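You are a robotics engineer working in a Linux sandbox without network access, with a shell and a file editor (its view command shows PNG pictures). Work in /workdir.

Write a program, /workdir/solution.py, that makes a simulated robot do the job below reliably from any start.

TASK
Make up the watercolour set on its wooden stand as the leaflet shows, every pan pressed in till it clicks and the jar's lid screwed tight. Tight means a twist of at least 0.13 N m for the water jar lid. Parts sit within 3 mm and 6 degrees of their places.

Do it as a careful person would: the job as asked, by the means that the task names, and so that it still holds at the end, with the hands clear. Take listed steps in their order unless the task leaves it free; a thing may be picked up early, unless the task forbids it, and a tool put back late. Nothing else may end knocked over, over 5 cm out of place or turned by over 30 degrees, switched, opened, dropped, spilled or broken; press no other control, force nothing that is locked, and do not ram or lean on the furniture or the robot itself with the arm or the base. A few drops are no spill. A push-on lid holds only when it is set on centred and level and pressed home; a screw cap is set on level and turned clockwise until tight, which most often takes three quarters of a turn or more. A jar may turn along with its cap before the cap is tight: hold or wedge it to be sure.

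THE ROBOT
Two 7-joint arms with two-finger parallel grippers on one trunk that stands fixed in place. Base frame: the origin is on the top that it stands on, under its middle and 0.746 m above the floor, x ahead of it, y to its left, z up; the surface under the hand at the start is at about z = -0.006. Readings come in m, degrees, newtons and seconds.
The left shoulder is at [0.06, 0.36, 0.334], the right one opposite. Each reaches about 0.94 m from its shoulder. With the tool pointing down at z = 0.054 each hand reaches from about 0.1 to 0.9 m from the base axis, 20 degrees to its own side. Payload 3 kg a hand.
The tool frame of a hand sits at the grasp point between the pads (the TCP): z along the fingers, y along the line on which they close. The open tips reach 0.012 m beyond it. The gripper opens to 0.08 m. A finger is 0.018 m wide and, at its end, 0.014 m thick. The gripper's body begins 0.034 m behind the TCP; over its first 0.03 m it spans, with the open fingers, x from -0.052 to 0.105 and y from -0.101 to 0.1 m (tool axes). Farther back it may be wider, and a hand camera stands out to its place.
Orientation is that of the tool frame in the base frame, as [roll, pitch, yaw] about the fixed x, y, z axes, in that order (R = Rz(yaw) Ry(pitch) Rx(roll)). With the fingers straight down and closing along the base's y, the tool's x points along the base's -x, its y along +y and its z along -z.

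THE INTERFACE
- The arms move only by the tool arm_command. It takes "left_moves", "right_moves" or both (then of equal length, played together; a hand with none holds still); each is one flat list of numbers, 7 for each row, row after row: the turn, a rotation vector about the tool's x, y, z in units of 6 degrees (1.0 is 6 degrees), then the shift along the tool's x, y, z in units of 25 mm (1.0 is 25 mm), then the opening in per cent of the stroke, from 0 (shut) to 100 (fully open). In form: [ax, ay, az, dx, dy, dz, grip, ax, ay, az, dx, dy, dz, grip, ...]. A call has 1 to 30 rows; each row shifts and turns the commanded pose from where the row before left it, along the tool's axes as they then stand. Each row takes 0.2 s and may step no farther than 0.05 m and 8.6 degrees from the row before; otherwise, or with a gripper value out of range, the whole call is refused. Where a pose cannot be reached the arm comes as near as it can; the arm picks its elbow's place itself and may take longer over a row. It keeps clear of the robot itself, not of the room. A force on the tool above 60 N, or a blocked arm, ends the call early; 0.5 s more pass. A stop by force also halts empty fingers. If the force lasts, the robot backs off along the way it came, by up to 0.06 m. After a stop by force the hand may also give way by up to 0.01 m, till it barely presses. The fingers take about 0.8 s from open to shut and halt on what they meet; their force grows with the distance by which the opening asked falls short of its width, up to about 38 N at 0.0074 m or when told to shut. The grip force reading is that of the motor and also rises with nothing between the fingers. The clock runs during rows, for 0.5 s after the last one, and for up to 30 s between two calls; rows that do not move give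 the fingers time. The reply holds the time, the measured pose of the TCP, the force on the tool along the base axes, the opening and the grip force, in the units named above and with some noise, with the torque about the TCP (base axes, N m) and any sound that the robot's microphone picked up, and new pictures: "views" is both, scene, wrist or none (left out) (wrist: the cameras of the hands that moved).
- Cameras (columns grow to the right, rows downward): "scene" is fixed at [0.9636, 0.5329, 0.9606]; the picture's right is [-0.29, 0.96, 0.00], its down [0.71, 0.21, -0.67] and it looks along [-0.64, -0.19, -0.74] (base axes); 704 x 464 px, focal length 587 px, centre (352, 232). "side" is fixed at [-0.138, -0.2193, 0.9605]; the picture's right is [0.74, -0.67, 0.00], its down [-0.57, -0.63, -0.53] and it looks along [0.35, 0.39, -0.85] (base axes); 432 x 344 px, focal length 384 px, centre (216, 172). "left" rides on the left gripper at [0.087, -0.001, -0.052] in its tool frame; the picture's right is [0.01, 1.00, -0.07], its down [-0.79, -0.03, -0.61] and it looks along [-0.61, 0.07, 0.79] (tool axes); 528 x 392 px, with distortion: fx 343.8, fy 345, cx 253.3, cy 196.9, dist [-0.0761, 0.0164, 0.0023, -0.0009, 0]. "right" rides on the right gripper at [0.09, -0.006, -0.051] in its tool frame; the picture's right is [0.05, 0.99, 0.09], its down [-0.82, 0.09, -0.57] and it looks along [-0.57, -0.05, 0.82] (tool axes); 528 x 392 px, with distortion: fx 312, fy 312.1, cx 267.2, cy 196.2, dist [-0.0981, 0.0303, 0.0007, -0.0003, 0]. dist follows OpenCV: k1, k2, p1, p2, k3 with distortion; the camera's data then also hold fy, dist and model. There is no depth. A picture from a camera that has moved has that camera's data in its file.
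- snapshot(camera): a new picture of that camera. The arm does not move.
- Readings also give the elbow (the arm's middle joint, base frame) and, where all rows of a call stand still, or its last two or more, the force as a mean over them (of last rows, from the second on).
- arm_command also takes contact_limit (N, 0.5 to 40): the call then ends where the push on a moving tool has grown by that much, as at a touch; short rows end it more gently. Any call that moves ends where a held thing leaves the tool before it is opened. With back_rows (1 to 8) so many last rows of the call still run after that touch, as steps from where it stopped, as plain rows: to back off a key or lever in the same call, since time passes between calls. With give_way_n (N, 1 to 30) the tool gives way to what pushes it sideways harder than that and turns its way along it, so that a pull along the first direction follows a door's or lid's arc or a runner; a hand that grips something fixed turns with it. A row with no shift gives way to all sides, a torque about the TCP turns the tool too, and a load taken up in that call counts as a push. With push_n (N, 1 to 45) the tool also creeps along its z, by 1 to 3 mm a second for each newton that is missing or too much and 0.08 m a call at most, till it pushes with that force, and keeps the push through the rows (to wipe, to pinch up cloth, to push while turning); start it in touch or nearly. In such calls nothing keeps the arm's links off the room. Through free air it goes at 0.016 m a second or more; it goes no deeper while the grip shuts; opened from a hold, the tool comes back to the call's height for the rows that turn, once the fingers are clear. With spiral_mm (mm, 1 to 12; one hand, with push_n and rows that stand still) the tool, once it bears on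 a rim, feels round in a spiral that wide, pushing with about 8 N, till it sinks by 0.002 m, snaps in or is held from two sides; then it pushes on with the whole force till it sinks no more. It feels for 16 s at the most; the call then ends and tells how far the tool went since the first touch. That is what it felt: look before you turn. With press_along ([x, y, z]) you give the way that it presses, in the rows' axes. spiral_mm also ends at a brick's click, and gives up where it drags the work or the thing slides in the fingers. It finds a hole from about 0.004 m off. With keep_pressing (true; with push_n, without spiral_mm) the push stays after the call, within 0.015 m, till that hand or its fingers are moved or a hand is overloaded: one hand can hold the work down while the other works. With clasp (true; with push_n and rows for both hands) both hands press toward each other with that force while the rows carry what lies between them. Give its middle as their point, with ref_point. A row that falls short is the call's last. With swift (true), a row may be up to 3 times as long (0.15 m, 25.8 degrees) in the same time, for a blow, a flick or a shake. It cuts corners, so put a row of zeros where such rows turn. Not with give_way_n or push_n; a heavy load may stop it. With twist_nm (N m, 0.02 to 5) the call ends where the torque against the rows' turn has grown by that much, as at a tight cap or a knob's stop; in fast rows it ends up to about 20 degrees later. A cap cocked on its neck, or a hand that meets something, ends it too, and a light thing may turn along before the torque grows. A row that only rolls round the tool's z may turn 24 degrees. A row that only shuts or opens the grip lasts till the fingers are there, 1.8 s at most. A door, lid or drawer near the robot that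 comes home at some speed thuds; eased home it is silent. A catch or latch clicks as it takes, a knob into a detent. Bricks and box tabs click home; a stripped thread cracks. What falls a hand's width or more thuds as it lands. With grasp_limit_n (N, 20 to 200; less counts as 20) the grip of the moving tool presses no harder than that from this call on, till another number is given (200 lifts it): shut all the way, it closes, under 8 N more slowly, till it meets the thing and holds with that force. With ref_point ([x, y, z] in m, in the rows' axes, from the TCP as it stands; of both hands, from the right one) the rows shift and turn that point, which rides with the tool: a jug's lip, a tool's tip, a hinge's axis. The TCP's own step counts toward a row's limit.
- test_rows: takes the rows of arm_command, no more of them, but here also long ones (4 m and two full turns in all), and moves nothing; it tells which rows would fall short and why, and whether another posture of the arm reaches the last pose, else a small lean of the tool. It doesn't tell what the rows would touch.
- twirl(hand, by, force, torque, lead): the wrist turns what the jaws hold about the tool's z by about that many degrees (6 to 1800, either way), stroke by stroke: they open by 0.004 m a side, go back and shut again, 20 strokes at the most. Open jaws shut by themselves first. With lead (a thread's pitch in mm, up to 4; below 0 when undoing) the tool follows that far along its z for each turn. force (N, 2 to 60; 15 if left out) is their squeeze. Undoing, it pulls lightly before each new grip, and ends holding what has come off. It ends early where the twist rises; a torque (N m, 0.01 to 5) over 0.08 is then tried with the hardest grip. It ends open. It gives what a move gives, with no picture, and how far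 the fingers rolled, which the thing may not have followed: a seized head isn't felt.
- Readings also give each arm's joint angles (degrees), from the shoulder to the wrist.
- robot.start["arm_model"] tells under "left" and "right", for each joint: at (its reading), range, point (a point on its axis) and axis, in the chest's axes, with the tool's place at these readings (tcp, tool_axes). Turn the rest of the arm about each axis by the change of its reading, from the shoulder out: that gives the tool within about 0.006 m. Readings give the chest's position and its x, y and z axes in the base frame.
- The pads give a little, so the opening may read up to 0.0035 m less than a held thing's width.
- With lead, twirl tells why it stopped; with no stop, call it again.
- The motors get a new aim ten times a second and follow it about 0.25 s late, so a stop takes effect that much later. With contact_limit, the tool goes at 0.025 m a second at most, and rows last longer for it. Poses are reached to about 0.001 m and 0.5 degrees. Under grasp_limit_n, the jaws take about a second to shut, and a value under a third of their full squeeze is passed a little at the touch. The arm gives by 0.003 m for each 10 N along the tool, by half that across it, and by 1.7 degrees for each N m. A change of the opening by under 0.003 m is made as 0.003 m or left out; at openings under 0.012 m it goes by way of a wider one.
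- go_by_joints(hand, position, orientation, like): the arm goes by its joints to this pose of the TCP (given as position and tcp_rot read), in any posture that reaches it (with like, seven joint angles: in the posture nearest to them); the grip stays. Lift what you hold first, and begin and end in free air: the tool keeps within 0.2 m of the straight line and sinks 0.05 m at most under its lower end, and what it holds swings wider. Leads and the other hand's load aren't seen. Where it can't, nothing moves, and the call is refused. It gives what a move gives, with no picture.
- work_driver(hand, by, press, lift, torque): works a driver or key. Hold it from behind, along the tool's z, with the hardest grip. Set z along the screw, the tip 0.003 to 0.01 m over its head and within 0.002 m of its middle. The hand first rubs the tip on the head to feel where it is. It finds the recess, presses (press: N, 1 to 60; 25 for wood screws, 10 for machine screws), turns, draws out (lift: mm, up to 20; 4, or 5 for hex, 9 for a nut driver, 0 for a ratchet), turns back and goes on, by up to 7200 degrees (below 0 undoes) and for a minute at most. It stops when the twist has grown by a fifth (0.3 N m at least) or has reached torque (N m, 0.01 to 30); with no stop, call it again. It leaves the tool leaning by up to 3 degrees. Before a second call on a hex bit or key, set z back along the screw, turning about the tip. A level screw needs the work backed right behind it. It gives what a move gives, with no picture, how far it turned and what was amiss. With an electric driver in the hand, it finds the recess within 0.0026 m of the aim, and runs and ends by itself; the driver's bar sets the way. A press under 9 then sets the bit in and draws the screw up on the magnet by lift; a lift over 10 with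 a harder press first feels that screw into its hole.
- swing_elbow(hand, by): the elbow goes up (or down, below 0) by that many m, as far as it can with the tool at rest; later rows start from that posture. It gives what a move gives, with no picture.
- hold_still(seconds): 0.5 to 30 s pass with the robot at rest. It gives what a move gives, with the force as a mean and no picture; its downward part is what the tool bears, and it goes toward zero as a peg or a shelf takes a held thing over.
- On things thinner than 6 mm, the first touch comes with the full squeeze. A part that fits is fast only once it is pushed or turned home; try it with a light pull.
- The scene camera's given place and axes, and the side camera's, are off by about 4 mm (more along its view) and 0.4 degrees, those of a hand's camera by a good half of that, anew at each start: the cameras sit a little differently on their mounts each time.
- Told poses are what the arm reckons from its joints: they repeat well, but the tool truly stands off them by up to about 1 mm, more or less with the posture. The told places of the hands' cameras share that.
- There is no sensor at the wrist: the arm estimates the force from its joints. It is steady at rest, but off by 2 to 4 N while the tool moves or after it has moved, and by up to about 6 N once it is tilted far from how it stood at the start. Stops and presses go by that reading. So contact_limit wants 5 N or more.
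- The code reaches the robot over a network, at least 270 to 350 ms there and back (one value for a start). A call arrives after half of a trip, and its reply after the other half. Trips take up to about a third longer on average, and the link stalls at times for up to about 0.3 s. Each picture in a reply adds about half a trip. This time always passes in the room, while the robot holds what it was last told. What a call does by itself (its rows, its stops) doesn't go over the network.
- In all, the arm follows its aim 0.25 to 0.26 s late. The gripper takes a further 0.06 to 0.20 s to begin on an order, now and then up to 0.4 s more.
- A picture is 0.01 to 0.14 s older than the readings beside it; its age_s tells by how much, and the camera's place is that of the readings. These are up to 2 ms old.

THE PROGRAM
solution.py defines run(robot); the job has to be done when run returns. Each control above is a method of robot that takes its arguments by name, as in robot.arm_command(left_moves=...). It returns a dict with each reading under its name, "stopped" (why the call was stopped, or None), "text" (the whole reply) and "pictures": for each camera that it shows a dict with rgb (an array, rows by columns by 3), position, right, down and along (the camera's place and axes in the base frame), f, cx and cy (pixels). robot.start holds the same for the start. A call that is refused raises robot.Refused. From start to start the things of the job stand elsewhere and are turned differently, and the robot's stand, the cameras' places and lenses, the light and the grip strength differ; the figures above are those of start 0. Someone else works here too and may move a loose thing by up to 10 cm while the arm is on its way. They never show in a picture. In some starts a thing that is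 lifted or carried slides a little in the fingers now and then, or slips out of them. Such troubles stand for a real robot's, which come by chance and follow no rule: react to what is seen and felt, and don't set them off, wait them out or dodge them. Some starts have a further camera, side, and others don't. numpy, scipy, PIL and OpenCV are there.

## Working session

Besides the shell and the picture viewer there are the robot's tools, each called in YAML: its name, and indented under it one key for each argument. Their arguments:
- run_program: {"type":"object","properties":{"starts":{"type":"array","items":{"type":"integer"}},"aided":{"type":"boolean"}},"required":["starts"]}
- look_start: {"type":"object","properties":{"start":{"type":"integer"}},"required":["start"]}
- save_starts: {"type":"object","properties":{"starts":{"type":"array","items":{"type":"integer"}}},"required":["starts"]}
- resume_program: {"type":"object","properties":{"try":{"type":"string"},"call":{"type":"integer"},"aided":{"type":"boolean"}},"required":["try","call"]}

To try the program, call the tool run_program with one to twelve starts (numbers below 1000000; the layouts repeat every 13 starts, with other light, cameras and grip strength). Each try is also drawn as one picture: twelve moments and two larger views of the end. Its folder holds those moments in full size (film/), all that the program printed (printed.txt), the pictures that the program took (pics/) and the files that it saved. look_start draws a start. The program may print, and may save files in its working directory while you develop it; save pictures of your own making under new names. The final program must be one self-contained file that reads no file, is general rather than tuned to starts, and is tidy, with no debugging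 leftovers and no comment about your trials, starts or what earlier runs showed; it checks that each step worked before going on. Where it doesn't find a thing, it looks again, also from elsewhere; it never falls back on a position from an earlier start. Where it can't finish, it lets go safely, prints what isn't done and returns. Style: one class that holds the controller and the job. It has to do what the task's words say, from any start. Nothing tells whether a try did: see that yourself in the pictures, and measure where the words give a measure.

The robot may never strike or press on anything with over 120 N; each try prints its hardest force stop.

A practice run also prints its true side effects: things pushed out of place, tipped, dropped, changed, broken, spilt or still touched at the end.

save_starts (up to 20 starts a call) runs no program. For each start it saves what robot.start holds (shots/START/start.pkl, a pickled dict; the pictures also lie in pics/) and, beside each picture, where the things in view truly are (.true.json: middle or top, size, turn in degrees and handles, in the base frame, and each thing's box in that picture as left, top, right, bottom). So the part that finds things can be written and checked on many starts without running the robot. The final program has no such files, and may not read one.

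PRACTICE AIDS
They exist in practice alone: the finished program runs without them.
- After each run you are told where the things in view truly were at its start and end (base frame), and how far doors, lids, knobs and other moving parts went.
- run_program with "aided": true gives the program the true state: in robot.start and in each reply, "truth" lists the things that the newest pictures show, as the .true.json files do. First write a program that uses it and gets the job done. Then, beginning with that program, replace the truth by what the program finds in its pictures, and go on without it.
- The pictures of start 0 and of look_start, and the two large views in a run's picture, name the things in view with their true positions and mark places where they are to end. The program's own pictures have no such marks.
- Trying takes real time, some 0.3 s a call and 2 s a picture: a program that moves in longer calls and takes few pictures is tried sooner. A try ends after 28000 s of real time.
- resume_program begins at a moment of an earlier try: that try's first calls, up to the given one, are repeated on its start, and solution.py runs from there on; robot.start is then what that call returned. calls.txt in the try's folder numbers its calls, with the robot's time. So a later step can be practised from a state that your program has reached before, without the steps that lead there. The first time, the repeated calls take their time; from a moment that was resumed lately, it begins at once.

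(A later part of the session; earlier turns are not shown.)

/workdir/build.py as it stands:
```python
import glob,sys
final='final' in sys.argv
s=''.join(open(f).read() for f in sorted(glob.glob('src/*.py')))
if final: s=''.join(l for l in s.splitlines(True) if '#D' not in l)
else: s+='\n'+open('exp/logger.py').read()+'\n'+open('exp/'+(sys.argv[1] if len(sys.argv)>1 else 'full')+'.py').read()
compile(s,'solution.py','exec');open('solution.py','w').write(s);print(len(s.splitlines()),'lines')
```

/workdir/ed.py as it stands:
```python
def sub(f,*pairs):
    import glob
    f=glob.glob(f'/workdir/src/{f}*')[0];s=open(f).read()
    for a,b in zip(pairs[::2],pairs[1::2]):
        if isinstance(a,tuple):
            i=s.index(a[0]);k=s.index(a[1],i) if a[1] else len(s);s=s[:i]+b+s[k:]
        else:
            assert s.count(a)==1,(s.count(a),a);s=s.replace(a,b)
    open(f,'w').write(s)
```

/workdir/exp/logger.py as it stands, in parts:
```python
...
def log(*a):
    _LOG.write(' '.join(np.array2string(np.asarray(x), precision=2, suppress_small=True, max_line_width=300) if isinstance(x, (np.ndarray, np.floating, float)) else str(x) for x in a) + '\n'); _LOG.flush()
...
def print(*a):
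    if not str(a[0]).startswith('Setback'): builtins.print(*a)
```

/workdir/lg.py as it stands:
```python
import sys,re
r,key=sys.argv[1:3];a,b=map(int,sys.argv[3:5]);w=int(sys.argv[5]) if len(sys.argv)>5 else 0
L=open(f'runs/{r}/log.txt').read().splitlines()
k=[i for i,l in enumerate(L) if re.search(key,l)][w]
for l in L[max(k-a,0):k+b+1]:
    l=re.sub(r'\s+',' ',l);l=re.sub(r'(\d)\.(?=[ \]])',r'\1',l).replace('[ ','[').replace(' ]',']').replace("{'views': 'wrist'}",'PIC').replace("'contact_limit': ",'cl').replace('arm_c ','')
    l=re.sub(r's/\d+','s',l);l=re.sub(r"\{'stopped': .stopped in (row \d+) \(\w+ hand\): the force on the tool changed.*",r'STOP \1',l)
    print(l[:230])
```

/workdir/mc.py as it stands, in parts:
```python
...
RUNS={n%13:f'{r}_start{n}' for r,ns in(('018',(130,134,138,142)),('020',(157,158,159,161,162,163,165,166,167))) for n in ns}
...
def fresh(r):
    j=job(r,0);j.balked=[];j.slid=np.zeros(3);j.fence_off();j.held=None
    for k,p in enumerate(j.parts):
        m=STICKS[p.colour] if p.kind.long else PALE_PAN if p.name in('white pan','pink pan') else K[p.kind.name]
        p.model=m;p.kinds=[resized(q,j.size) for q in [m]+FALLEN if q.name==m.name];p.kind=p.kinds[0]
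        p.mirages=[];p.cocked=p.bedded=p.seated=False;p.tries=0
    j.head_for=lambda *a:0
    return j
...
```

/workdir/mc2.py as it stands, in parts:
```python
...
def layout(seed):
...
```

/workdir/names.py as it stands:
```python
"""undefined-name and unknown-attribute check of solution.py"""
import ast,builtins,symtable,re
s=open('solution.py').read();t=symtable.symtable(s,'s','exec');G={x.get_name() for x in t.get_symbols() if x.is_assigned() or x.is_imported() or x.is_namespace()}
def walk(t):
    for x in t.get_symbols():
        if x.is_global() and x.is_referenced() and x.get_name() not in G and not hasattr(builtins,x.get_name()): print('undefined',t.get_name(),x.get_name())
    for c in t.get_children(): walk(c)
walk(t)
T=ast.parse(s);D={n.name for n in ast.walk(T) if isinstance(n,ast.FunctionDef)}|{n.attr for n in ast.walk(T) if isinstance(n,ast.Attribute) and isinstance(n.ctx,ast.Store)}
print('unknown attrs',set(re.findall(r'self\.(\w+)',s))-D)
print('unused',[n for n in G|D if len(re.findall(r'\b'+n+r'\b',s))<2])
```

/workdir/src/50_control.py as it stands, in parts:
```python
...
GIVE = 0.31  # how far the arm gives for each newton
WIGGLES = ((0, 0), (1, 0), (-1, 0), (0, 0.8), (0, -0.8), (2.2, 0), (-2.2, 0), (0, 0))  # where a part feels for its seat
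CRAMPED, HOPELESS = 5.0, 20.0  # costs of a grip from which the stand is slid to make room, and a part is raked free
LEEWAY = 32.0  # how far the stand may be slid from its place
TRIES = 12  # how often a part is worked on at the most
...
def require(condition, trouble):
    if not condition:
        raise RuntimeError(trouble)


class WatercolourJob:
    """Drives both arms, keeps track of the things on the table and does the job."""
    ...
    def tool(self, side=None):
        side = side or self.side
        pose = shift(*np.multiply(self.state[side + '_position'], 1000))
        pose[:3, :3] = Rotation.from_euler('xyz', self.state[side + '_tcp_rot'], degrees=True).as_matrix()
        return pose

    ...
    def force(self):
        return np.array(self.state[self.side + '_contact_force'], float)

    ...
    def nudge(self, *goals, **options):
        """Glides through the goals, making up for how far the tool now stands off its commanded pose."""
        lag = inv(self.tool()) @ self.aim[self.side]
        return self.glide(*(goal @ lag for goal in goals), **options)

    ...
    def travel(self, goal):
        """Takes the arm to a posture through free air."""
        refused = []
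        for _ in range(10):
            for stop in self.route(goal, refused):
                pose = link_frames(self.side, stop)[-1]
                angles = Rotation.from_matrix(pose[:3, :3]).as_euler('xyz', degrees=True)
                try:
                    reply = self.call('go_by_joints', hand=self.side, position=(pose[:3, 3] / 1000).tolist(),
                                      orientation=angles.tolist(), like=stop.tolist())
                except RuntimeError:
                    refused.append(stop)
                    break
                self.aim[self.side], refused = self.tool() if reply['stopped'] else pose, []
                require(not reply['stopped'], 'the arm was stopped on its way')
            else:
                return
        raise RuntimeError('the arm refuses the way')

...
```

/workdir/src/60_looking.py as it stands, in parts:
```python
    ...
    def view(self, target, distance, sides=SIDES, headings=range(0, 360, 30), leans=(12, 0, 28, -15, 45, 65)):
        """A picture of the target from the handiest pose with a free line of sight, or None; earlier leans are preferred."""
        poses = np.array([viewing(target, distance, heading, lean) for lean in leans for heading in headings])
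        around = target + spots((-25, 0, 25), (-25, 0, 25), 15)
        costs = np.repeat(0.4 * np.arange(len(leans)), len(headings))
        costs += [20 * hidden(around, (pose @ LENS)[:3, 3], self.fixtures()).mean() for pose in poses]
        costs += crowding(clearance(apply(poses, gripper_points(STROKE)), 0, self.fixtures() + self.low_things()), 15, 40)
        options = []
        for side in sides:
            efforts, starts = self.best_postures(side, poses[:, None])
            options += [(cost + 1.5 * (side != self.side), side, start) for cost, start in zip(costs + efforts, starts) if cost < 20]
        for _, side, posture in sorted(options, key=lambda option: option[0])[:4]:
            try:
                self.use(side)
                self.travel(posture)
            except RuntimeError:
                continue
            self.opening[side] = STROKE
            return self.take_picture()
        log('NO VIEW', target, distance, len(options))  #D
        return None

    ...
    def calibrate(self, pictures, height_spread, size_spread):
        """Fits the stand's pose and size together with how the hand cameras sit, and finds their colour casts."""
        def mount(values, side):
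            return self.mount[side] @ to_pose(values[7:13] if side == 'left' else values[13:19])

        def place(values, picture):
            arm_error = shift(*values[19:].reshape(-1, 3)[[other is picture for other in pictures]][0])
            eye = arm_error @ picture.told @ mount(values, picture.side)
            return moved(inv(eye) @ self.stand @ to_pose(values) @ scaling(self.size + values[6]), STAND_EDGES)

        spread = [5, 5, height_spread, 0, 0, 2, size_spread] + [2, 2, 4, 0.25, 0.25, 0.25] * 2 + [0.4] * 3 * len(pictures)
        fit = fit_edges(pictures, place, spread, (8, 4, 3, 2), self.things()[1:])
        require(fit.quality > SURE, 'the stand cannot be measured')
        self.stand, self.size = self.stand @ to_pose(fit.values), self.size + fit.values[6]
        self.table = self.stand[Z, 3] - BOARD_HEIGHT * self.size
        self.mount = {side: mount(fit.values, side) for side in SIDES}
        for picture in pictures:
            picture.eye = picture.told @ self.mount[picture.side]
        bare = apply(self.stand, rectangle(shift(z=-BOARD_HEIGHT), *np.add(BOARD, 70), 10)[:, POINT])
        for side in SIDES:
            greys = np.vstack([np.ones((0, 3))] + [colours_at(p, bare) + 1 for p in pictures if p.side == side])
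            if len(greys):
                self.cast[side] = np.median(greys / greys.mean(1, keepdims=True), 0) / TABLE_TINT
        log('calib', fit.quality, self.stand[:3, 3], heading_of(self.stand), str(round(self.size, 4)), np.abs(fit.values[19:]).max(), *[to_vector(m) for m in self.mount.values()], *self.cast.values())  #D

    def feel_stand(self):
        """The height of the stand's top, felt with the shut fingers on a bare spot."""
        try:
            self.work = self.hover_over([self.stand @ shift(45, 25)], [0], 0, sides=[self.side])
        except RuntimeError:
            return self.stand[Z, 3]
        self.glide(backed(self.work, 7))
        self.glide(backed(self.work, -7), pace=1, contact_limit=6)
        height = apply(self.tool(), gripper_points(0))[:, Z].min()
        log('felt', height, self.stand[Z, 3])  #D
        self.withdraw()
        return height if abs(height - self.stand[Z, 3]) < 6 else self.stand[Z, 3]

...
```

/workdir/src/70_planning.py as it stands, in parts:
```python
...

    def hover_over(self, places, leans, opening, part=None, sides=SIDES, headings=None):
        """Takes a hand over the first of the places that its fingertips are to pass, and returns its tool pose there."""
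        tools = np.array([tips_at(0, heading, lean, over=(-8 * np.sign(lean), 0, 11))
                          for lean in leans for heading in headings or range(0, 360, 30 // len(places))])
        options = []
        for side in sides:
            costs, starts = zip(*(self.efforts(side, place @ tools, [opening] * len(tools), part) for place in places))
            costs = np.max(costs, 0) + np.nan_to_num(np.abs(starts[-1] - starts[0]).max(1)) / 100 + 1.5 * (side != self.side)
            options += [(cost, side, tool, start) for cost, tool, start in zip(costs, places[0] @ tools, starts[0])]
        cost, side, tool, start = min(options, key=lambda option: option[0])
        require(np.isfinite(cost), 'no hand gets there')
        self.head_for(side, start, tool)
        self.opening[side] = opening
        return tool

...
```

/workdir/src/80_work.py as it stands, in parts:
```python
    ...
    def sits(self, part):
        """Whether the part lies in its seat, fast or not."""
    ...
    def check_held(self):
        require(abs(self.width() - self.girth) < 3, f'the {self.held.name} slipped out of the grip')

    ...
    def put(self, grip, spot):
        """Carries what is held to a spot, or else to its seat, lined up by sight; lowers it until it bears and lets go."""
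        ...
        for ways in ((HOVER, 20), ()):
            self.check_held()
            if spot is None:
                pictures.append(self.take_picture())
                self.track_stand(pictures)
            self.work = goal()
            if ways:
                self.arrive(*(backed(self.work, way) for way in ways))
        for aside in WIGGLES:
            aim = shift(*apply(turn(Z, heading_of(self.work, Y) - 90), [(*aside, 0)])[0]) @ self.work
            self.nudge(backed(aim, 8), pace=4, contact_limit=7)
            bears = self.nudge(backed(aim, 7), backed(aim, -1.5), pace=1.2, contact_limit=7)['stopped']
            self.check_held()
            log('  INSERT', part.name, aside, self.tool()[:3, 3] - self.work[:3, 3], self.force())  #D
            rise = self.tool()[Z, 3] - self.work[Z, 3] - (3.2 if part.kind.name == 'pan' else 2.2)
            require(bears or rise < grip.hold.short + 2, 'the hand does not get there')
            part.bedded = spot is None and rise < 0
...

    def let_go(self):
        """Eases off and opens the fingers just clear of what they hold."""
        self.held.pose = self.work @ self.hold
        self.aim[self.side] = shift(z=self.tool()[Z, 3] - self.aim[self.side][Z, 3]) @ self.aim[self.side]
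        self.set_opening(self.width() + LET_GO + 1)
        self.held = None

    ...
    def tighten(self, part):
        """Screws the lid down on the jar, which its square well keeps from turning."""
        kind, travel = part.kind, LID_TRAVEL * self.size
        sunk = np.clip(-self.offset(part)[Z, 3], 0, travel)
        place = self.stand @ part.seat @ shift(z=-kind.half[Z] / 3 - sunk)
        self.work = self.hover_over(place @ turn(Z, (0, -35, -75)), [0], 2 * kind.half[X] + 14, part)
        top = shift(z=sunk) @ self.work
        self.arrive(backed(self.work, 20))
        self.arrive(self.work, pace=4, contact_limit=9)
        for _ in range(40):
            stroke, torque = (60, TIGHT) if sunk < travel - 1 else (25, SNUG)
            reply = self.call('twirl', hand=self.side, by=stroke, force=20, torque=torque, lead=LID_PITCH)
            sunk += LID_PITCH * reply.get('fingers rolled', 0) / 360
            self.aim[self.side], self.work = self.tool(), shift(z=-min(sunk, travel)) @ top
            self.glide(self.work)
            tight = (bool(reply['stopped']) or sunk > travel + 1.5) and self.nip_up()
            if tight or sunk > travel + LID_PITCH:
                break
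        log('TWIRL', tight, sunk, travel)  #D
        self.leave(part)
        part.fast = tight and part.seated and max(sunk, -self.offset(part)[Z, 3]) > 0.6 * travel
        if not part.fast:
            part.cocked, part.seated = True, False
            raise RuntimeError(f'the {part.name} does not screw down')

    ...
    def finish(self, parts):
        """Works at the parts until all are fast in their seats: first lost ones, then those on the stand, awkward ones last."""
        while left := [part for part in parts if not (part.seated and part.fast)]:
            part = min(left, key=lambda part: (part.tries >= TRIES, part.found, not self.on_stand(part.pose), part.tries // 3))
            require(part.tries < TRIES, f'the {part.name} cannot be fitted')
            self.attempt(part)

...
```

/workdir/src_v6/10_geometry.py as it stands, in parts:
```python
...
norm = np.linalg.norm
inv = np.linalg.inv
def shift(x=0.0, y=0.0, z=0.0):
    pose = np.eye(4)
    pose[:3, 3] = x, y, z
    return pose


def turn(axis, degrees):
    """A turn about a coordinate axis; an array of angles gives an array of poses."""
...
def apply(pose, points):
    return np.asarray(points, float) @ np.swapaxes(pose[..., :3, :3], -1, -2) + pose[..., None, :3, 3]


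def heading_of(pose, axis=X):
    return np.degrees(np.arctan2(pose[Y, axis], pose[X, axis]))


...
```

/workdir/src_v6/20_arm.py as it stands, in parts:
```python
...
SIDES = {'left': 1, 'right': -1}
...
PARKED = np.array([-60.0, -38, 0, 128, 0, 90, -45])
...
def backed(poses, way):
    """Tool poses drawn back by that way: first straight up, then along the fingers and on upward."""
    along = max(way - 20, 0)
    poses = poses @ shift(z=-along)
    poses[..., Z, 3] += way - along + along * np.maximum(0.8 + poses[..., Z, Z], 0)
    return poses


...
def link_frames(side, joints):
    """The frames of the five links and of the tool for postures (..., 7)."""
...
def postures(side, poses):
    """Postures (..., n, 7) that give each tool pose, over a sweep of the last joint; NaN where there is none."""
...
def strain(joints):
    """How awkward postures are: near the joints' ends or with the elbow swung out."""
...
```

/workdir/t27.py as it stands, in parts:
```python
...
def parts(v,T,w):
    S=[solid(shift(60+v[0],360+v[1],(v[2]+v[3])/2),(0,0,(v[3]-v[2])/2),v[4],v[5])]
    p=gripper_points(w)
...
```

```bash
cd /workdir && cat > /tmp/e4.py <<'E'
from ed import sub
sub('60', "[0], 0, sides=[self.side])", "[0], 0)", "felt with the shut fingers on a bare spot", "felt with the shut fingers upright on a bare spot")
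sub('70', "part=None, sides=SIDES, headings=None):", "part=None, headings=None):",
"""        for side in sides:
            costs, starts = zip""", """        for side in SIDES:
            costs, starts = zip""")
sub('50', ("WIGGLES = ", "CRAMPED"), """WIGGLES = [(0, 0), (1, 0), (-1, 0), (0, 0.8), (0, -0.8), (2.2, 0), (-2.2, 0)]  # where a part feels for its seat
LID_WIGGLES = WIGGLES + [(x * i, y * j) for x, y in ((1, 0.9), (2, 0.9), (3.2, 0.4), (0.5, 1.7)) for i in (1, -1) for j in (1, -1)]
""", "LEEWAY = 32.0", "LEEWAY = 30.0")
sub('80', ("        for aside in WIGGLES:", "    def let_go"), """        lid, rises = part.kind.name == 'lid', {}
        for aside in LID_WIGGLES if lid else WIGGLES:
            rises[aside] = self.lower(aside, grip.hold.short)
            if spot is not None or rises[aside] < grip.hold.short:
                break
        else:
            require(not lid or part.tries > 2, 'the lid does not find the neck')
            self.lower(min(rises, key=rises.get), grip.hold.short)
        part.bedded = spot is None and rises[aside] < 0
        self.let_go()

    def lower(self, aside, short):
        \"\"\"Lowers what is held until it bears, a little aside from its goal; returns by how much it stays too high.\"\"\"
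        aim = shift(*apply(turn(Z, heading_of(self.work, Y) - 90), [(*aside, 0)])[0]) @ self.work
        self.nudge(backed(aim, 8), pace=4, contact_limit=7)
        bears = self.nudge(backed(aim, 7), backed(aim, -1.5), pace=1.2, contact_limit=7)['stopped']
        self.check_held()
        log('  INSERT', self.held.name, aside, self.tool()[:3, 3] - self.work[:3, 3], self.force())  #D
        rise = self.tool()[Z, 3] - self.work[Z, 3] - (3.2 if self.held.kind.name == 'pan' else 2.2)
        require(bears or rise < short + 2, 'the hand does not get there')
        return rise

""")
E
PYTHONPATH=. python /tmp/e4.py; python - <<'E'
import os,sys;sys.path.insert(0,'/workdir');os.chdir('/workdir')
from mc import *
for i in range(16):
    o=[]
    for d in((0,0),(0,60),(60,30),(-60,30),(0,100)):
        j=fresh(RUNS[i]);j.stand=j.stand@shift(*d)
        try:j.hover_over([j.stand@shift(45,25)],[0],0);o.append('.')
        except RuntimeError:o.append('X')
    print(i,''.join(o),end='  ')
E
python lg.py 035_start203 'PLAN light blue jar' 3 12
```

```text
0 .....  1 .....  2 .....  3 .....  4 .....  5 ....X  6 .....  7 .....  8 ....X  9 .....  10 .....  11 .....  12 ....X  13 .....  14 .....  15 .....   stand 0.97 194 [-0.12 -0.02 0.12 0 0 -0.02]
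 track white dish q 0.93 0.91 shown 0.93 col 10.7 [-0.38 -0.02 -0.35 0 0 0.01] [191.57 116.93 11.21]
 SEAT white dish True [-0.38 -0.02 -0.35 0 0 0.01]
PLAN light blue jar right 342 162 lean 47 tips 36.5 0 cost 7.52 4.52 None [76 37 32 105 -4 88 22] [49 35 7 99 17 89 22]
TROUBLE the arm has no clear way
 #409 832s r [194.3 135.1 120.6] [180 -12 -99] F [4 -0 -2] w 74.2 
PLAN light blue jar right 18 198 lean 53 tips 36.5 0 cost 8.78 4.73 None [144 44 -32 95 8 99 -20] [57 48 12 79 -4 107 7]
TROUBLE the arm has no clear way
 #410 843s r [194.3 135.1 120.6] [180 -12 -99] F [3 -0 -2] w 74.2 
PLAN light blue jar left 18 18 lean 47 tips 36.5 0 cost 10.46 4.3 None [96 -6 45 164 -73 45 -29] [64 14 16 134 -31 76 -17]
 #411 855s go_by r [529.2 -301 561.3] [178 -6 -147] F [2 -0 0] w 74.2 q [1 -9 6 94 -0 102 -26] dq 0 
 #412 858s go_by r [231.1 -656.7 509.6] [180 0 165] F [2 -0 0] w 74.2 q [-57 -38 -2 128 -1 90 -44] dq 3 
 #413 862s go_by l [311.6 360.2 491.6] [180 0 130] F [-2 0 1] w 0 q [1 -55 -0 140 -0 95 -49] dq 1 
 #414 866s go_by l [-133.2 197.9 491.2] [-180 -0 -10] F [-3 1 -0] w 0 q [137 -55 2 140 2 95 -52] dq 3 
 #415 869s go_by l [-127.8 83.1 176.7] [-180 -47 -55] F [-4 0 -0] w 0 q [105 -20 38 167 -58 43 -44] dq 1 
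 #416 870s go_by l [-127.3 82.6 126.2] [-180 -47 -55] F [-3 -0 0] w 0 q [99 -5 42 164 -73 46 -29] dq 3 
```

```bash
cd /workdir && cat mc2.py; tail -5 mc2.out; python - <<'E'
import os,sys;sys.path.insert(0,'/workdir');os.chdir('/workdir')
from mc import *
for i in range(13):
    j=fresh(RUNS[i]);e=inv(j.stand)@j.easel
    print(i,j.stand[:2,3].round(),round(heading_of(j.stand)),round(j.size,3),'easel',e[:2,3].round(),round(heading_of(e)),'table',round(j.table,1))
E
```

```text
"""offline planner over synthetic layouts: mc2.py seed0 seed1"""
from mc import *
def layout(seed):
    R=np.random.default_rng(seed)
    while True:
        i=R.choice(list(RUNS));j=fresh(RUNS[i])
        for _ in range(60):
            r,a=R.uniform(305,390),np.radians(R.uniform(12,39))*R.choice([-1,1])
            h=heading_of(j.stand)+(47 if i==8 else 0)+R.uniform(-3,3)+(R.uniform(-47,47) if seed%6==0 else 0)
            M=shift(r*np.cos(a),r*np.sin(a),j.stand[2,3])@turn(Z,h)@inv(j.stand)
            pts=[apply(j.stand,rectangle(np.eye(4),*np.multiply(BOARD,j.size),8)[:,POINT])]
            for p in j.parts: pts.append(apply(p.pose,rectangle(np.eye(4),*2*p.kind.half[:2]+(0 if p.kind.name=='pan' else 20),8)[:,POINT]))
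            if distances(apply(M,np.vstack(pts))*[1,1,0],PLATES+MAST).min()>0.5:break
        else: continue
        break
    j.stand=M@j.stand;j.easel=M@j.easel;j.fence_off()
    for p in j.parts:p.pose=M@p.pose
    def ms(s): return np.r_[(np.vstack([s[:12].reshape(3,4),[0,0,0,1]])@inv(M))[:3].ravel(),s[12:]]
    j.supports=[ms(s) for s in j.supports];j.rails=[ms(s) for s in j.rails];j.bare_spots=list(apply(M,j.bare_spots))
    return j,f'{seed}: L{i} {j.stand[:2,3].round()} {round(h)}'
def scen(seed):
    j,name=layout(seed);o=[]
    for k,p in enumerate(j.parts):
        for _ in range(3):
            try:t=j.grips_at(p,p.pose);require(t,'');m=j.plan(p,t)
            except RuntimeError as e: o.append(f'!!{k}:{p.kind.name}({len(j.grips_at(p,p.pose))},{len(j.grips_at(p))})@{p.pose[:2,3].round()}');break
            j.side=m.take.side
            if m.put.cost>10 or m.take.cost>12:o.append(f'{k}:{p.kind.name} {m.take.cost:.0f}/{m.put.cost:.0f}'+'V'*(m.put.spot is not None))
            if m.put.spot is None:break
            p.pose=m.put.spot
        p.pose=j.stand@p.seat
        try:
            if k in(2,6):j.hover_over([p.pose@shift(z=p.kind.half[2]+1)],LEANS,0,p)
            if k==19:j.hover_over(p.pose@shift(z=-p.kind.half[2]/3)@turn(Z,(0,-35,-75)),[0],54,p)
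        except RuntimeError:o.append(f'!!fasten{k}')
    return name+' '+' '.join(o)
if __name__=='__main__':
    from multiprocessing import Pool
    L=[int(x) for x in sys.argv[1:]]
    for s in Pool(2).imap(scen,range(*L) if len(L)==2 else L):print(s,flush=True)
115: L6 [318. 160.] -82 
116: L12 [344.  95.] -90 
117: L4 [327. 120.] -89 
118: L2 [363. 128.] -88 
119: L2 [304. 206.] -89 
0 [309. 179.] -92 1.017 easel [-74. 169.] 2 table -5.9
1 [ 343. -155.] -87 1.041 easel [-19. 193.] 5 table -7.2
2 [ 281. -175.] -87 1.049 easel [-69. 180.] 0 table -0.1
3 [ 351. -157.] -88 1.004 easel [-73. 147.] 4 table -2.6
4 [319. 112.] -89 1.069 easel [-53. 173.] -5 table 0.8
5 [ 333. -119.] -94 1.035 easel [-69. 122.] 10 table -8.8
6 [265. 200.] -84 1.049 easel [-47. 170.] -7 table -6.4
7 [ 308. -163.] -97 1.072 easel [-53. 181.] 1 table -7.8
8 [325. 179.] -137 0.972 easel [-103.  116.] 1 table -8.8
9 [ 288. -155.] -92 1.052 easel [ -7. 183.] -3 table -8.5
10 [280. 138.] -96 1.042 easel [ -0. 204.] 10 table -6.1
11 [312. -83.] -86 1.055 easel [-44. 189.] -3 table -6.0
12 [352. -86.] -91 1.014 easel [ -5. 135.] -1 table -4.5
```

```bash
cd /workdir && cat > mc3.py <<'E'
"""whole work loop on a kinematic mock: mc3.py seed0 seed1"""
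from mc2 import *
import mc2
del RUNS[8],RUNS[13],RUNS[15];RUNS[8]=RUNS.pop(14)
class Mock(WatercolourJob):
    def tool(s,side=None): return s.T[side or s.side].copy()
    def joints(s,side): return s.q[side].copy()
    def width(s): return s.w if s.opening[s.side]==0 else s.opening[s.side]
    def force(s): return np.zeros(3)
    def call(s,c,**k):
        if c=='go_by_joints': s.q[s.side]=np.array(k['like']);s.T[s.side]=link_frames(s.side,k['like'])[-1]
        return {'stopped':None,'fingers rolled':k.get('by',0)}
    def glide(s,*g,**k):
        for p in g:
            o=postures(s.side,p);c=strain(o)+np.nan_to_num(np.abs(o-s.q[s.side]).max(1))/15
            if np.isfinite(c.min()): s.q[s.side]=o[c.argmin()];s.T[s.side]=p
            s.aim[s.side]=s.tool()
        return {'stopped':None}
    def take_picture(s): return 1
    def track_stand(s,*a): pass
    def inspect(s,p,pics): p.seated=s.sits(p)
    def search(s,ps,pics): ps[0].found=True
    def nip_up(s): return True
    def press(s,p): s.w=0;s.sounds.append('snap');WatercolourJob.press(s,p)
    def make_room(s,p):
        s.w=8;b=s.slid.copy();WatercolourJob.make_room(s,p)
        if norm(b-s.slid)>0:s.o.append(f'{s.parts.index(p)}:SLIDE')
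    def rake(s,p): s.w=0;WatercolourJob.rake(s,p);s.o.append(f'{s.parts.index(p)}:RAKE')
    def take(s,p,m):
        s.w=m.take.width
        if m.put.cost>10 or m.take.cost>13:s.o.append(f'{s.parts.index(p)}:{m.take.cost:.0f}/{m.put.cost:.0f}')
        WatercolourJob.take(s,p,m)
def mock(seed):
    j,name=layout(seed);del j.head_for;j.__class__=Mock;j.q={k:PARKED.copy() for k in SIDES};j.T={k:link_frames(k,PARKED)[-1] for k in SIDES};j.aim=dict(j.T);j.o=[];j.w=0;j.work=None
    dev.dump=lambda *a:0;dev.print=lambda t:j.o.append('<'+t[9:].replace('the ','')+'>')
    return j,name
def scen3(seed):
    j,name=mock(seed)
    try:
        for st in range(4): j.finish([p for p in j.parts if p.step<=st])
        j.travel(PARKED)
    except RuntimeError as e: j.o.append('!!'+str(e))
    import itertools
    return name+' '+' '.join(k+f'x{n}'*((n:=len(list(g)))>1) if 0 else k+(lambda n:f'x{n}'*(n>1))(len(list(g))) for k,g in itertools.groupby(j.o))
if __name__=='__main__':
    from multiprocessing import Pool
    L=[int(x) for x in sys.argv[1:]]
    for s in Pool(2).imap(scen3,range(*L) if len(L)==2 else L):print(s,flush=True)
E
OMP_NUM_THREADS=1 nohup python mc3.py 0 150 > mc3.out 2>&1 &
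sleep 420; wc -l mc3.out; grep -E '[0-9]:[A-Z0-9]|<|!!|Error' mc3.out | cut -c1-300
```

```text
17 mc3.out
0: L11 [303. 230.] -80 2:SLIDE
2: L10 [303. 187.] -99 7:SLIDE
4: L9 [273. 216.] -95 2:SLIDE
9: L3 [348. 130.] -86 0:RAKE
10: L10 [266. 182.] -98 6:SLIDE
12: L6 [305. 184.] -78 6:SLIDE
13: L11 [314. 211.] -87 7:SLIDE
```

```bash
cd /workdir && python build.py full && python names.py
```

```text
1841 lines
unknown attrs set()
unused ['resumed', '__getattr__', '_SHOTS']
```

run_program:
  starts: [216,199,204,207,200,205]

```text
start 216: the program ran to its end; ended at 1628 s after 741 calls; force stops 0; side effects: none; picture: runs/036_start216/film.png
truly, at the start (base frame, m): wooden paint stand middle [0.253, 0.217, 0.006], turned -135.0 degrees; mixing dish middle [0.016, 0.137, 0.0], turned -16.0 degrees; mixing dish middle [0.075, 0.065, 0.0], turned -68.0 degrees; square water jar middle [-0.089, 0.03, 0.013], turned -162.0 degrees; block eraser middle [0.145, -0.003, -0.001], turned -53.0 degrees; red round brush middle [0.188, -0.195, 0.01], turned -167.0 degrees; blue wash brush middle [0.17, -0.119, 0.01], turned -167.0 degrees; yellow sketching pencil middle [0.181, -0.157, 0.01], turned -167.0 degrees; white paint pan middle [0.359, 0.45, 0.005], turned -147.0 degrees; yellow paint pan middle [0.367, 0.528, 0.005], turned -147.0 degrees; teal paint pan middle [0.393, 0.399, 0.005], turned -147.0 degrees; red paint pan middle [0.442, 0.505, 0.005], turned -147.0 degrees; pink paint pan middle [0.45, 0.583, 0.005], turned -147.0 degrees; purple paint pan middle [0.518, 0.481, 0.005], turned -147.0 degrees; blue paint pan middle [0.325, 0.501, 0.005], turned -147.0 degrees; green paint pan middle [0.484, 0.532, 0.005], turned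 -147.0 degrees
truly, at the end (base frame, m): wooden paint stand middle [0.274, 0.192, 0.006], turned -136.0 degrees; mixing dish middle [0.19, 0.118, 0.011], turned 15.0 degrees; mixing dish middle [0.147, 0.162, 0.011], turned -55.0 degrees; square water jar middle [0.236, 0.07, 0.025], turned 44.0 degrees; block eraser middle [0.212, 0.187, 0.01], turned -136.0 degrees; red round brush middle [0.335, 0.21, 0.02], turned -136.0 degrees; blue wash brush middle [0.354, 0.192, 0.02], turned -136.0 degrees; yellow sketching pencil middle [0.373, 0.176, 0.02], turned -136.0 degrees; white paint pan middle [0.358, 0.29, 0.01], turned -136.0 degrees; yellow paint pan middle [0.339, 0.272, 0.01], turned -136.0 degrees; teal paint pan middle [0.321, 0.254, 0.01], turned -136.0 degrees; red paint pan middle [0.302, 0.236, 0.01], turned -136.0 degrees; pink paint pan middle [0.284, 0.218, 0.01], turned -136.0 degrees; purple paint pan middle [0.265, 0.201, 0.01], turned -137.0 degrees; blue paint pan middle [0.32, 0.329, 0.01], turned -136.0 degrees; green paint pan middle [0.301, 0.311, 0.01], turned -136.0 degrees
The watercolour set is made up.

start 199: the program ran to its end; ended at 1400 s after 665 calls; force stops 0; side effects: none; picture: runs/036_start199/film.png
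truly, at the start (base frame, m): wooden paint stand middle [0.319, 0.111, 0.017], turned -89.0 degrees; mixing dish middle [0.111, -0.084, 0.01], turned -12.0 degrees; mixing dish middle [0.184, -0.178, 0.01], turned -31.0 degrees; square water jar middle [0.101, -0.161, 0.024], turned -84.0 degrees; block eraser middle [0.291, -0.146, 0.009], turned -32.0 degrees; red round brush middle [0.514, -0.224, 0.021], turned -118.0 degrees; blue wash brush middle [0.439, -0.183, 0.021], turned -118.0 degrees; yellow sketching pencil middle [0.477, -0.202, 0.021], turned -118.0 degrees; white paint pan middle [0.329, 0.349, 0.015], turned -85.0 degrees; yellow paint pan middle [0.255, 0.399, 0.015], turned -85.0 degrees; grey paint pan middle [0.324, 0.405, 0.015], turned -85.0 degrees; red paint pan middle [0.319, 0.461, 0.015], turned -85.0 degrees; pink paint pan middle [0.245, 0.511, 0.015], turned -85.0 degrees; orange paint pan middle [0.393, 0.411, 0.015], turned -85.0 degrees; blue paint pan middle [0.261, 0.342, 0.015], turned -85.0 degrees; green paint pan middle [0.314, 0.518, 0.015], turned -85.0 degrees
truly, at the end (base frame, m): wooden paint stand middle [0.322, 0.113, 0.017], turned -89.0 degrees; mixing dish middle [0.317, -0.011, 0.022], turned -34.0 degrees; mixing dish middle [0.251, -0.012, 0.022], turned -53.0 degrees; square water jar middle [0.39, -0.01, 0.037], turned -1.0 degrees; block eraser middle [0.279, 0.06, 0.021], turned 91.0 degrees; red round brush middle [0.354, 0.172, 0.032], turned -90.0 degrees; blue wash brush middle [0.382, 0.173, 0.032], turned -89.0 degrees; yellow sketching pencil middle [0.41, 0.176, 0.032], turned -89.0 degrees; white paint pan middle [0.307, 0.254, 0.021], turned -89.0 degrees; yellow paint pan middle [0.308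, 0.225, 0.021], turned -90.0 degrees; grey paint pan middle [0.308, 0.197, 0.021], turned -89.0 degrees; red paint pan middle [0.308, 0.169, 0.021], turned 91.0 degrees; pink paint pan middle [0.309, 0.14, 0.021], turned 90.0 degrees; orange paint pan middle [0.309, 0.112, 0.021], turned -89.0 degrees; blue paint pan middle [0.248, 0.253, 0.021], turned -89.0 degrees; green paint pan middle [0.248, 0.225, 0.021], turned 91.0 degrees
The watercolour set is made up.

start 204: the program ran to its end; ended at 1285 s after 612 calls; force stops 0; side effects: none; picture: runs/036_start204/film.png
truly, at the start (base frame, m): wooden paint stand middle [0.289, -0.155, 0.008], turned -92.0 degrees; mixing dish middle [0.074, -0.243, 0.001], turned 6.0 degrees; mixing dish middle [0.19, -0.392, 0.001], turned -25.0 degrees; square water jar middle [0.12, -0.468, 0.015], turned -97.0 degrees; block eraser middle [0.263, -0.414, 0.0], turned 7.0 degrees; red round brush middle [0.413, -0.47, 0.012], turned -94.0 degrees; blue wash brush middle [0.329, -0.465, 0.012], turned -94.0 degrees; yellow sketching pencil middle [0.37, -0.465, 0.012], turned -94.0 degrees; white paint pan middle [0.274, 0.113, 0.007], turned -107.0 degrees; yellow paint pan middle [0.223, 0.189, 0.007], turned -107.0 degrees; purple paint pan middle [0.393, 0.26, 0.007], turned -107.0 degrees; red paint pan middle [0.308, 0.225, 0.007], turned -107.0 degrees; pink paint pan middle [0.256, 0.301, 0.007], turned -107.0 degrees; orange paint pan middle [0.36, 0.148, 0.007], turned -107.0 degrees; blue paint pan middle [0.206, 0.133, 0.007], turned -107.0 degrees; teal paint pan middle [0.343, 0.092, 0.007], turned -107.0 degrees
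truly, at the end (base frame, m): wooden paint stand middle [0.289, -0.155, 0.008], turned -93.0 degrees; mixing dish middle [0.278, -0.277, 0.014], turned -127.0 degrees; mixing dish middle [0.214, -0.274, 0.014], turned 10.0 degrees; square water jar middle [0.349, -0.28, 0.028], turned 86.0 degrees; block eraser middle [0.244, -0.206, 0.013], turned 87.0 degrees; red round brush middle [0.324, -0.098, 0.023], turned -92.0 degrees; blue wash brush middle [0.352, -0.098, 0.023], turned -92.0 degrees; yellow sketching pencil middle [0.379, -0.099, 0.023], turned -93.0 degrees; white paint pan middle [0.282, -0.016, 0.012], turned -92.0 degrees; yellow paint pan middle [0.281, -0.044, 0.012], turned -93.0 degrees; purple paint pan middle [0.28, -0.072, 0.012], turned -93.0 degrees; red paint pan middle [0.278, -0.1, 0.012], turned 87.0 degrees; pink paint pan middle [0.277, -0.127, 0.012], turned -93.0 degrees; orange paint pan middle [0.276, -0.155, 0.012], turned -93.0 degrees; blue paint pan middle [0.223, -0.013, 0.012], turned -92.0 degrees; teal paint pan middle [0.222, -0.041, 0.012], turned -93.0 degrees
The watercolour set is made up.

start 207: the program ran to its end; ended at 1288 s after 580 calls; force stops 0; side effects: none; picture: runs/036_start207/film.png
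truly, at the start (base frame, m): wooden paint stand middle [0.352, -0.086, 0.011], turned -91.0 degrees; mixing dish middle [0.166, -0.287, 0.005], turned -21.0 degrees; mixing dish middle [0.179, -0.379, 0.005], turned 3.0 degrees; square water jar middle [0.214, -0.496, 0.018], turned -62.0 degrees; block eraser middle [0.259, -0.333, 0.004], turned -29.0 degrees; red round brush middle [0.439, -0.395, 0.015], turned -91.0 degrees; blue wash brush middle [0.358, -0.394, 0.015], turned -91.0 degrees; yellow sketching pencil middle [0.398, -0.393, 0.015], turned -91.0 degrees; white paint pan middle [0.321, 0.187, 0.01], turned -74.0 degrees; yellow paint pan middle [0.248, 0.218, 0.01], turned -74.0 degrees; orange paint pan middle [0.366, 0.252, 0.01], turned -74.0 degrees; red paint pan middle [0.293, 0.283, 0.01], turned -74.0 degrees; pink paint pan middle [0.221, 0.314, 0.01], turned -74.0 degrees; purple paint pan middle [0.338, 0.348, 0.01], turned -74.0 degrees; blue paint pan middle [0.262, 0.17, 0.01], turned -74.0 degrees; grey paint pan middle [0.307, 0.235, 0.01], turned -74.0 degrees
truly, at the end (base frame, m): wooden paint stand middle [0.352, -0.091, 0.011], turned -92.0 degrees; mixing dish middle [0.344, -0.209, 0.017], turned -99.0 degrees; mixing dish middle [0.28, -0.206, 0.017], turned -62.0 degrees; square water jar middle [0.413, -0.21, 0.03], turned -3.0 degrees; block eraser middle [0.31, -0.14, 0.016], turned -91.0 degrees; red round brush middle [0.385, -0.035, 0.025], turned -92.0 degrees; blue wash brush middle [0.412, -0.035, 0.025], turned -92.0 degrees; yellow sketching pencil middle [0.438, -0.035, 0.025], turned -91.0 degrees; white paint pan middle [0.344, 0.043, 0.015], turned -92.0 degrees; yellow paint pan middle [0.343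, 0.016, 0.015], turned -92.0 degrees; orange paint pan middle [0.342, -0.01, 0.015], turned -92.0 degrees; red paint pan middle [0.341, -0.037, 0.015], turned -92.0 degrees; pink paint pan middle [0.341, -0.064, 0.015], turned -92.0 degrees; purple paint pan middle [0.34, -0.091, 0.015], turned -92.0 degrees; blue paint pan middle [0.287, 0.045, 0.015], turned -92.0 degrees; grey paint pan middle [0.286, 0.018, 0.015], turned -91.0 degrees
The watercolour set is made up.

start 200: the program ran to its end; ended at 1284 s after 601 calls; force stops 0; side effects: none; picture: runs/036_start200/film.png
truly, at the start (base frame, m): wooden paint stand middle [0.243, -0.157, 0.007], turned -92.0 degrees; mixing dish middle [0.234, -0.384, 0.0], turned -1.0 degrees; mixing dish middle [0.16, -0.463, 0.0], turned -9.0 degrees; square water jar middle [0.232, -0.573, 0.014], turned -68.0 degrees; block eraser middle [0.297, -0.431, -0.001], turned -18.0 degrees; red round brush middle [0.574, -0.388, 0.011], turned -80.0 degrees; blue wash brush middle [0.493, -0.403, 0.011], turned -80.0 degrees; yellow sketching pencil middle [0.533, -0.393, 0.011], turned -80.0 degrees; white paint pan middle [0.291, 0.119, 0.006], turned -64.0 degrees; yellow paint pan middle [0.214, 0.136, 0.006], turned -64.0 degrees; grey paint pan middle [0.269, 0.164, 0.006], turned -64.0 degrees; red paint pan middle [0.247, 0.209, 0.006], turned -64.0 degrees; pink paint pan middle [0.169, 0.227, 0.006], turned -64.0 degrees; orange paint pan middle [0.324, 0.191, 0.006], turned -64.0 degrees; blue paint pan middle [0.236, 0.091, 0.006], turned -64.0 degrees; green paint pan middle [0.224, 0.254, 0.006], turned -64.0 degrees
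truly, at the end (base frame, m): wooden paint stand middle [0.243, -0.157, 0.007], turned -92.0 degrees; mixing dish middle [0.233, -0.276, 0.013], turned 27.0 degrees; mixing dish middle [0.169, -0.274, 0.013], turned 91.0 degrees; square water jar middle [0.303, -0.279, 0.027], turned -4.0 degrees; block eraser middle [0.199, -0.206, 0.012], turned 88.0 degrees; red round brush middle [0.277, -0.1, 0.022], turned -92.0 degrees; blue wash brush middle [0.305, -0.101, 0.022], turned -92.0 degrees; yellow sketching pencil middle [0.331, -0.102, 0.022], turned -93.0 degrees; white paint pan middle [0.236, -0.02, 0.011], turned -92.0 degrees; yellow paint pan middle [0.235, -0.047, 0.011], turned -92.0 degrees; grey paint pan middle [0.234, -0.075, 0.011], turned -92.0 degrees; red paint pan middle [0.233, -0.102, 0.011], turned 88.0 degrees; pink paint pan middle [0.232, -0.129, 0.011], turned 88.0 degrees; orange paint pan middle [0.231, -0.157, 0.011], turned -92.0 degrees; blue paint pan middle [0.178, -0.018, 0.011], turned -92.0 degrees; green paint pan middle [0.177, -0.045, 0.011], turned 88.0 degrees
The watercolour set is made up.

start 205: the program ran to its end; ended at 1242 s after 543 calls; force stops 0; side effects: none; picture: runs/036_start205/film.png
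truly, at the start (base frame, m): wooden paint stand middle [0.28, 0.138, 0.01], turned -96.0 degrees; mixing dish middle [0.099, 0.024, 0.003], turned 12.0 degrees; mixing dish middle [0.308, -0.175, 0.003], turned -11.0 degrees; square water jar middle [0.039, -0.223, 0.017], turned -81.0 degrees; block eraser middle [0.171, -0.14, 0.002], turned -31.0 degrees; red round brush middle [0.477, -0.202, 0.014], turned -93.0 degrees; blue wash brush middle [0.394, -0.197, 0.014], turned -93.0 degrees; yellow sketching pencil middle [0.436, -0.197, 0.014], turned -93.0 degrees; white paint pan middle [0.329, 0.351, 0.009], turned -94.0 degrees; yellow paint pan middle [0.269, 0.407, 0.009], turned -94.0 degrees; grey paint pan middle [0.332, 0.403, 0.009], turned -94.0 degrees; red paint pan middle [0.336, 0.455, 0.009], turned -94.0 degrees; pink paint pan middle [0.276, 0.511, 0.009], turned -94.0 degrees; orange paint pan middle [0.396, 0.399, 0.009], turned -94.0 degrees; blue paint pan middle [0.265, 0.355, 0.009], turned -94.0 degrees; green paint pan middle [0.339, 0.507, 0.009], turned -94.0 degrees
truly, at the end (base frame, m): wooden paint stand middle [0.279, 0.138, 0.01], turned -96.0 degrees; mixing dish middle [0.261, 0.018, 0.016], turned -9.0 degrees; mixing dish middle [0.197, 0.025, 0.016], turned 17.0 degrees; square water jar middle [0.331, 0.011, 0.03], turned 173.0 degrees; block eraser middle [0.232, 0.091, 0.015], turned -97.0 degrees; red round brush middle [0.318, 0.193, 0.025], turned -96.0 degrees; blue wash brush middle [0.345, 0.19, 0.025], turned -96.0 degrees; yellow sketching pencil middle [0.371, 0.188, 0.025], turned -96.0 degrees; white paint pan middle [0.281, 0.276, 0.014], turned -96.0 degrees; yellow paint pan middle [0.278, 0.248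, 0.014], turned -96.0 degrees; grey paint pan middle [0.275, 0.221, 0.014], turned -96.0 degrees; red paint pan middle [0.272, 0.194, 0.014], turned 84.0 degrees; pink paint pan middle [0.269, 0.166, 0.014], turned 84.0 degrees; orange paint pan middle [0.266, 0.139, 0.014], turned -96.0 degrees; blue paint pan middle [0.223, 0.282, 0.014], turned -96.0 degrees; green paint pan middle [0.22, 0.255, 0.014], turned 84.0 degrees
The watercolour set is made up.
```

```bash
cd /workdir && python ev.py runs/036_start* | grep -E 'NIP|<|==|SLID|DROP|refused|RAKE|i.* i.* i' | cut -c1-330; wc -l mc3.out; grep -E '[0-9]:[0-9]|RAKE|<|!!|Error' mc3.out | cut -c1-300
```

```text
== runs/036_start199
#151 363s grey pan r-24 g-1.28 i4.32 i4.32 i4.02 i4.02 i4.12 i4.22 i7.32 i7.02 ok(-0.0,0.2,1.4) click42
#221 490s pink pan l36 g-1.28 i3.83 i3.83 i3.73 i3.93 i3.83 i7.03 i7.63 i3.83 ok(0.3,0.0,1.2) click34
#423 867s ink eraser l12 g-2.3 DROP <arm was stopped on its way> found[304, 3, 28] c8 T8#438
#576 1164s black lid l0 g-1.82 i-2.2 ok(0.2,0.4,-1.1) NIP 5.6 -0.05 0.22 0.05 NIP 8. 0.05 0.38 0.04 NIP 8.8 0.04 0.34 0.04 <TWIRL True 6.19 5.87> ok(-0.5,0.0,-5.5) END 1400
== runs/036_start200
#261 553s brown pan l12 <brown pan is no longer there> found[238, 197, 6] c1#273
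#273 581s brown pan r-12 <hand does not get there>
#498 1032s black lid r24 g-2.09 i-1.0 ok(0.1,-1.1,-0.2) NIP 6.8 -0.08 0.22 0.09 NIP 12. 0.09 0.43 -0.11 NIP 13.6 -0.11 0.28 -0.16 <TWIRL True 5.44 5.69> ok(0.2,-0.3,-5.7) END 1284
== runs/036_start204
#534 1071s black lid r24 g-1.58 i-1.3 ok(-0.6,-0.3,0.1) NIP 4.8 0.2 0.62 0.11 NIP 6.4 0.11 0.37 0.14 <TWIRL True 5.01 5.79> ok(0.1,-0.1,-5.7) END 1285
== runs/036_start205
#128 321s grey pan r-12 g-1. i5.23 i6.43 i1.43
#435 964s black lid l-12 g-1.52 i-1.4 ok(-0.0,0.0,-1.8) NIP 6.8 0.11 0.43 0.16 NIP 12.8 0.16 0.42 0.02 <TWIRL True 7.1 5.72> ok(0.2,-0.4,-6.0) END 1242
== runs/036_start207
#174 406s blue pan r0 g-1.27 DROP <blue pan slipped out of grip> found[263, 172, 10] c-2#189
#293 659s ink eraser l-12 g-2.32 i0.34 ok(0.2,0.9,0.7) <no hand gets at white dish> found[179, -379, 4] c7#324
#376 845s t blue jar r12 OFF(-49.5,-38.5,5.3,0,0,-1) g-0.82 i8.74 i6.34 i6.14 i7.44 i7.44 i7.14 i8.44 i8.14 OFF(0.1,-0.6,2.8,-7,0,-1)
#487 1046s black lid r24 g-2.08 i-1.0 ok(-0.0,-0.7,0.6) NIP 2. -0.22 0.06 -0.19 NIP 11.6 -0.19 0.22 -0.11 <TWIRL True 5.49 5.58> ok(0.1,-0.2,-5.5) END 1288
== runs/036_start216
#223 497s grey pan l36 g-1.23 i3.32 i-0.0 SLID brown pan [21.09 -21.33 0.] [19.7 -20.8 -0.4] [-4.8 1.3 -0.3] 7.7
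#308 663s ink eraser r-12 g-2.5 i4.41 i5.31 i0.91 ok(-0.3,-0.7,-1.2)
#371 791s t blue jar r47 t36.5 <arm has no clear way>
#372 806s t blue jar r53 t36.5 <arm has no clear way>
#373 819s t blue jar l53 t36.5 g-1.73 DROP <light blue jar slipped out of grip> found[-93, 18, 14] c13#437
#525 1224s black lid l36 g-2.32 i0.08 ok(0.1,0.4,-1.8) NIP 24. -0.11 0.18 -0.03 NIP 26.4 -0.03 0.37 -0.03 <TWIRL True 7.27 5.35> ok(0.7,-1.0,-3.7) END 1628
95 mc3.out
9: L3 [348. 130.] -86 0:RAKE
39: L8 [338.  95.] -89 0:RAKE
60: L12 [339. -78.] -46 0:RAKE 1:RAKE 11:RAKE <arm has no clear way.>x2 11:15/3 <arm has no clear way.> 11:15/4 <arm has no clear way.> <no hand can bring black pan to its place.> 11:21/3 <arm has no clear way.> <no hand gets at black pan.> 11:21/4 <arm has no clear way.> <no hand gets at black pan.
62: L3 [344. 146.] -85 0:RAKE
63: L3 [343. 141.] -85 0:RAKE
71: L8 [346.  80.] -86 0:RAKE
74: L12 [319.  89.] -89 0:RAKE
80: L11 [299.  69.] -85 0:RAKE
```

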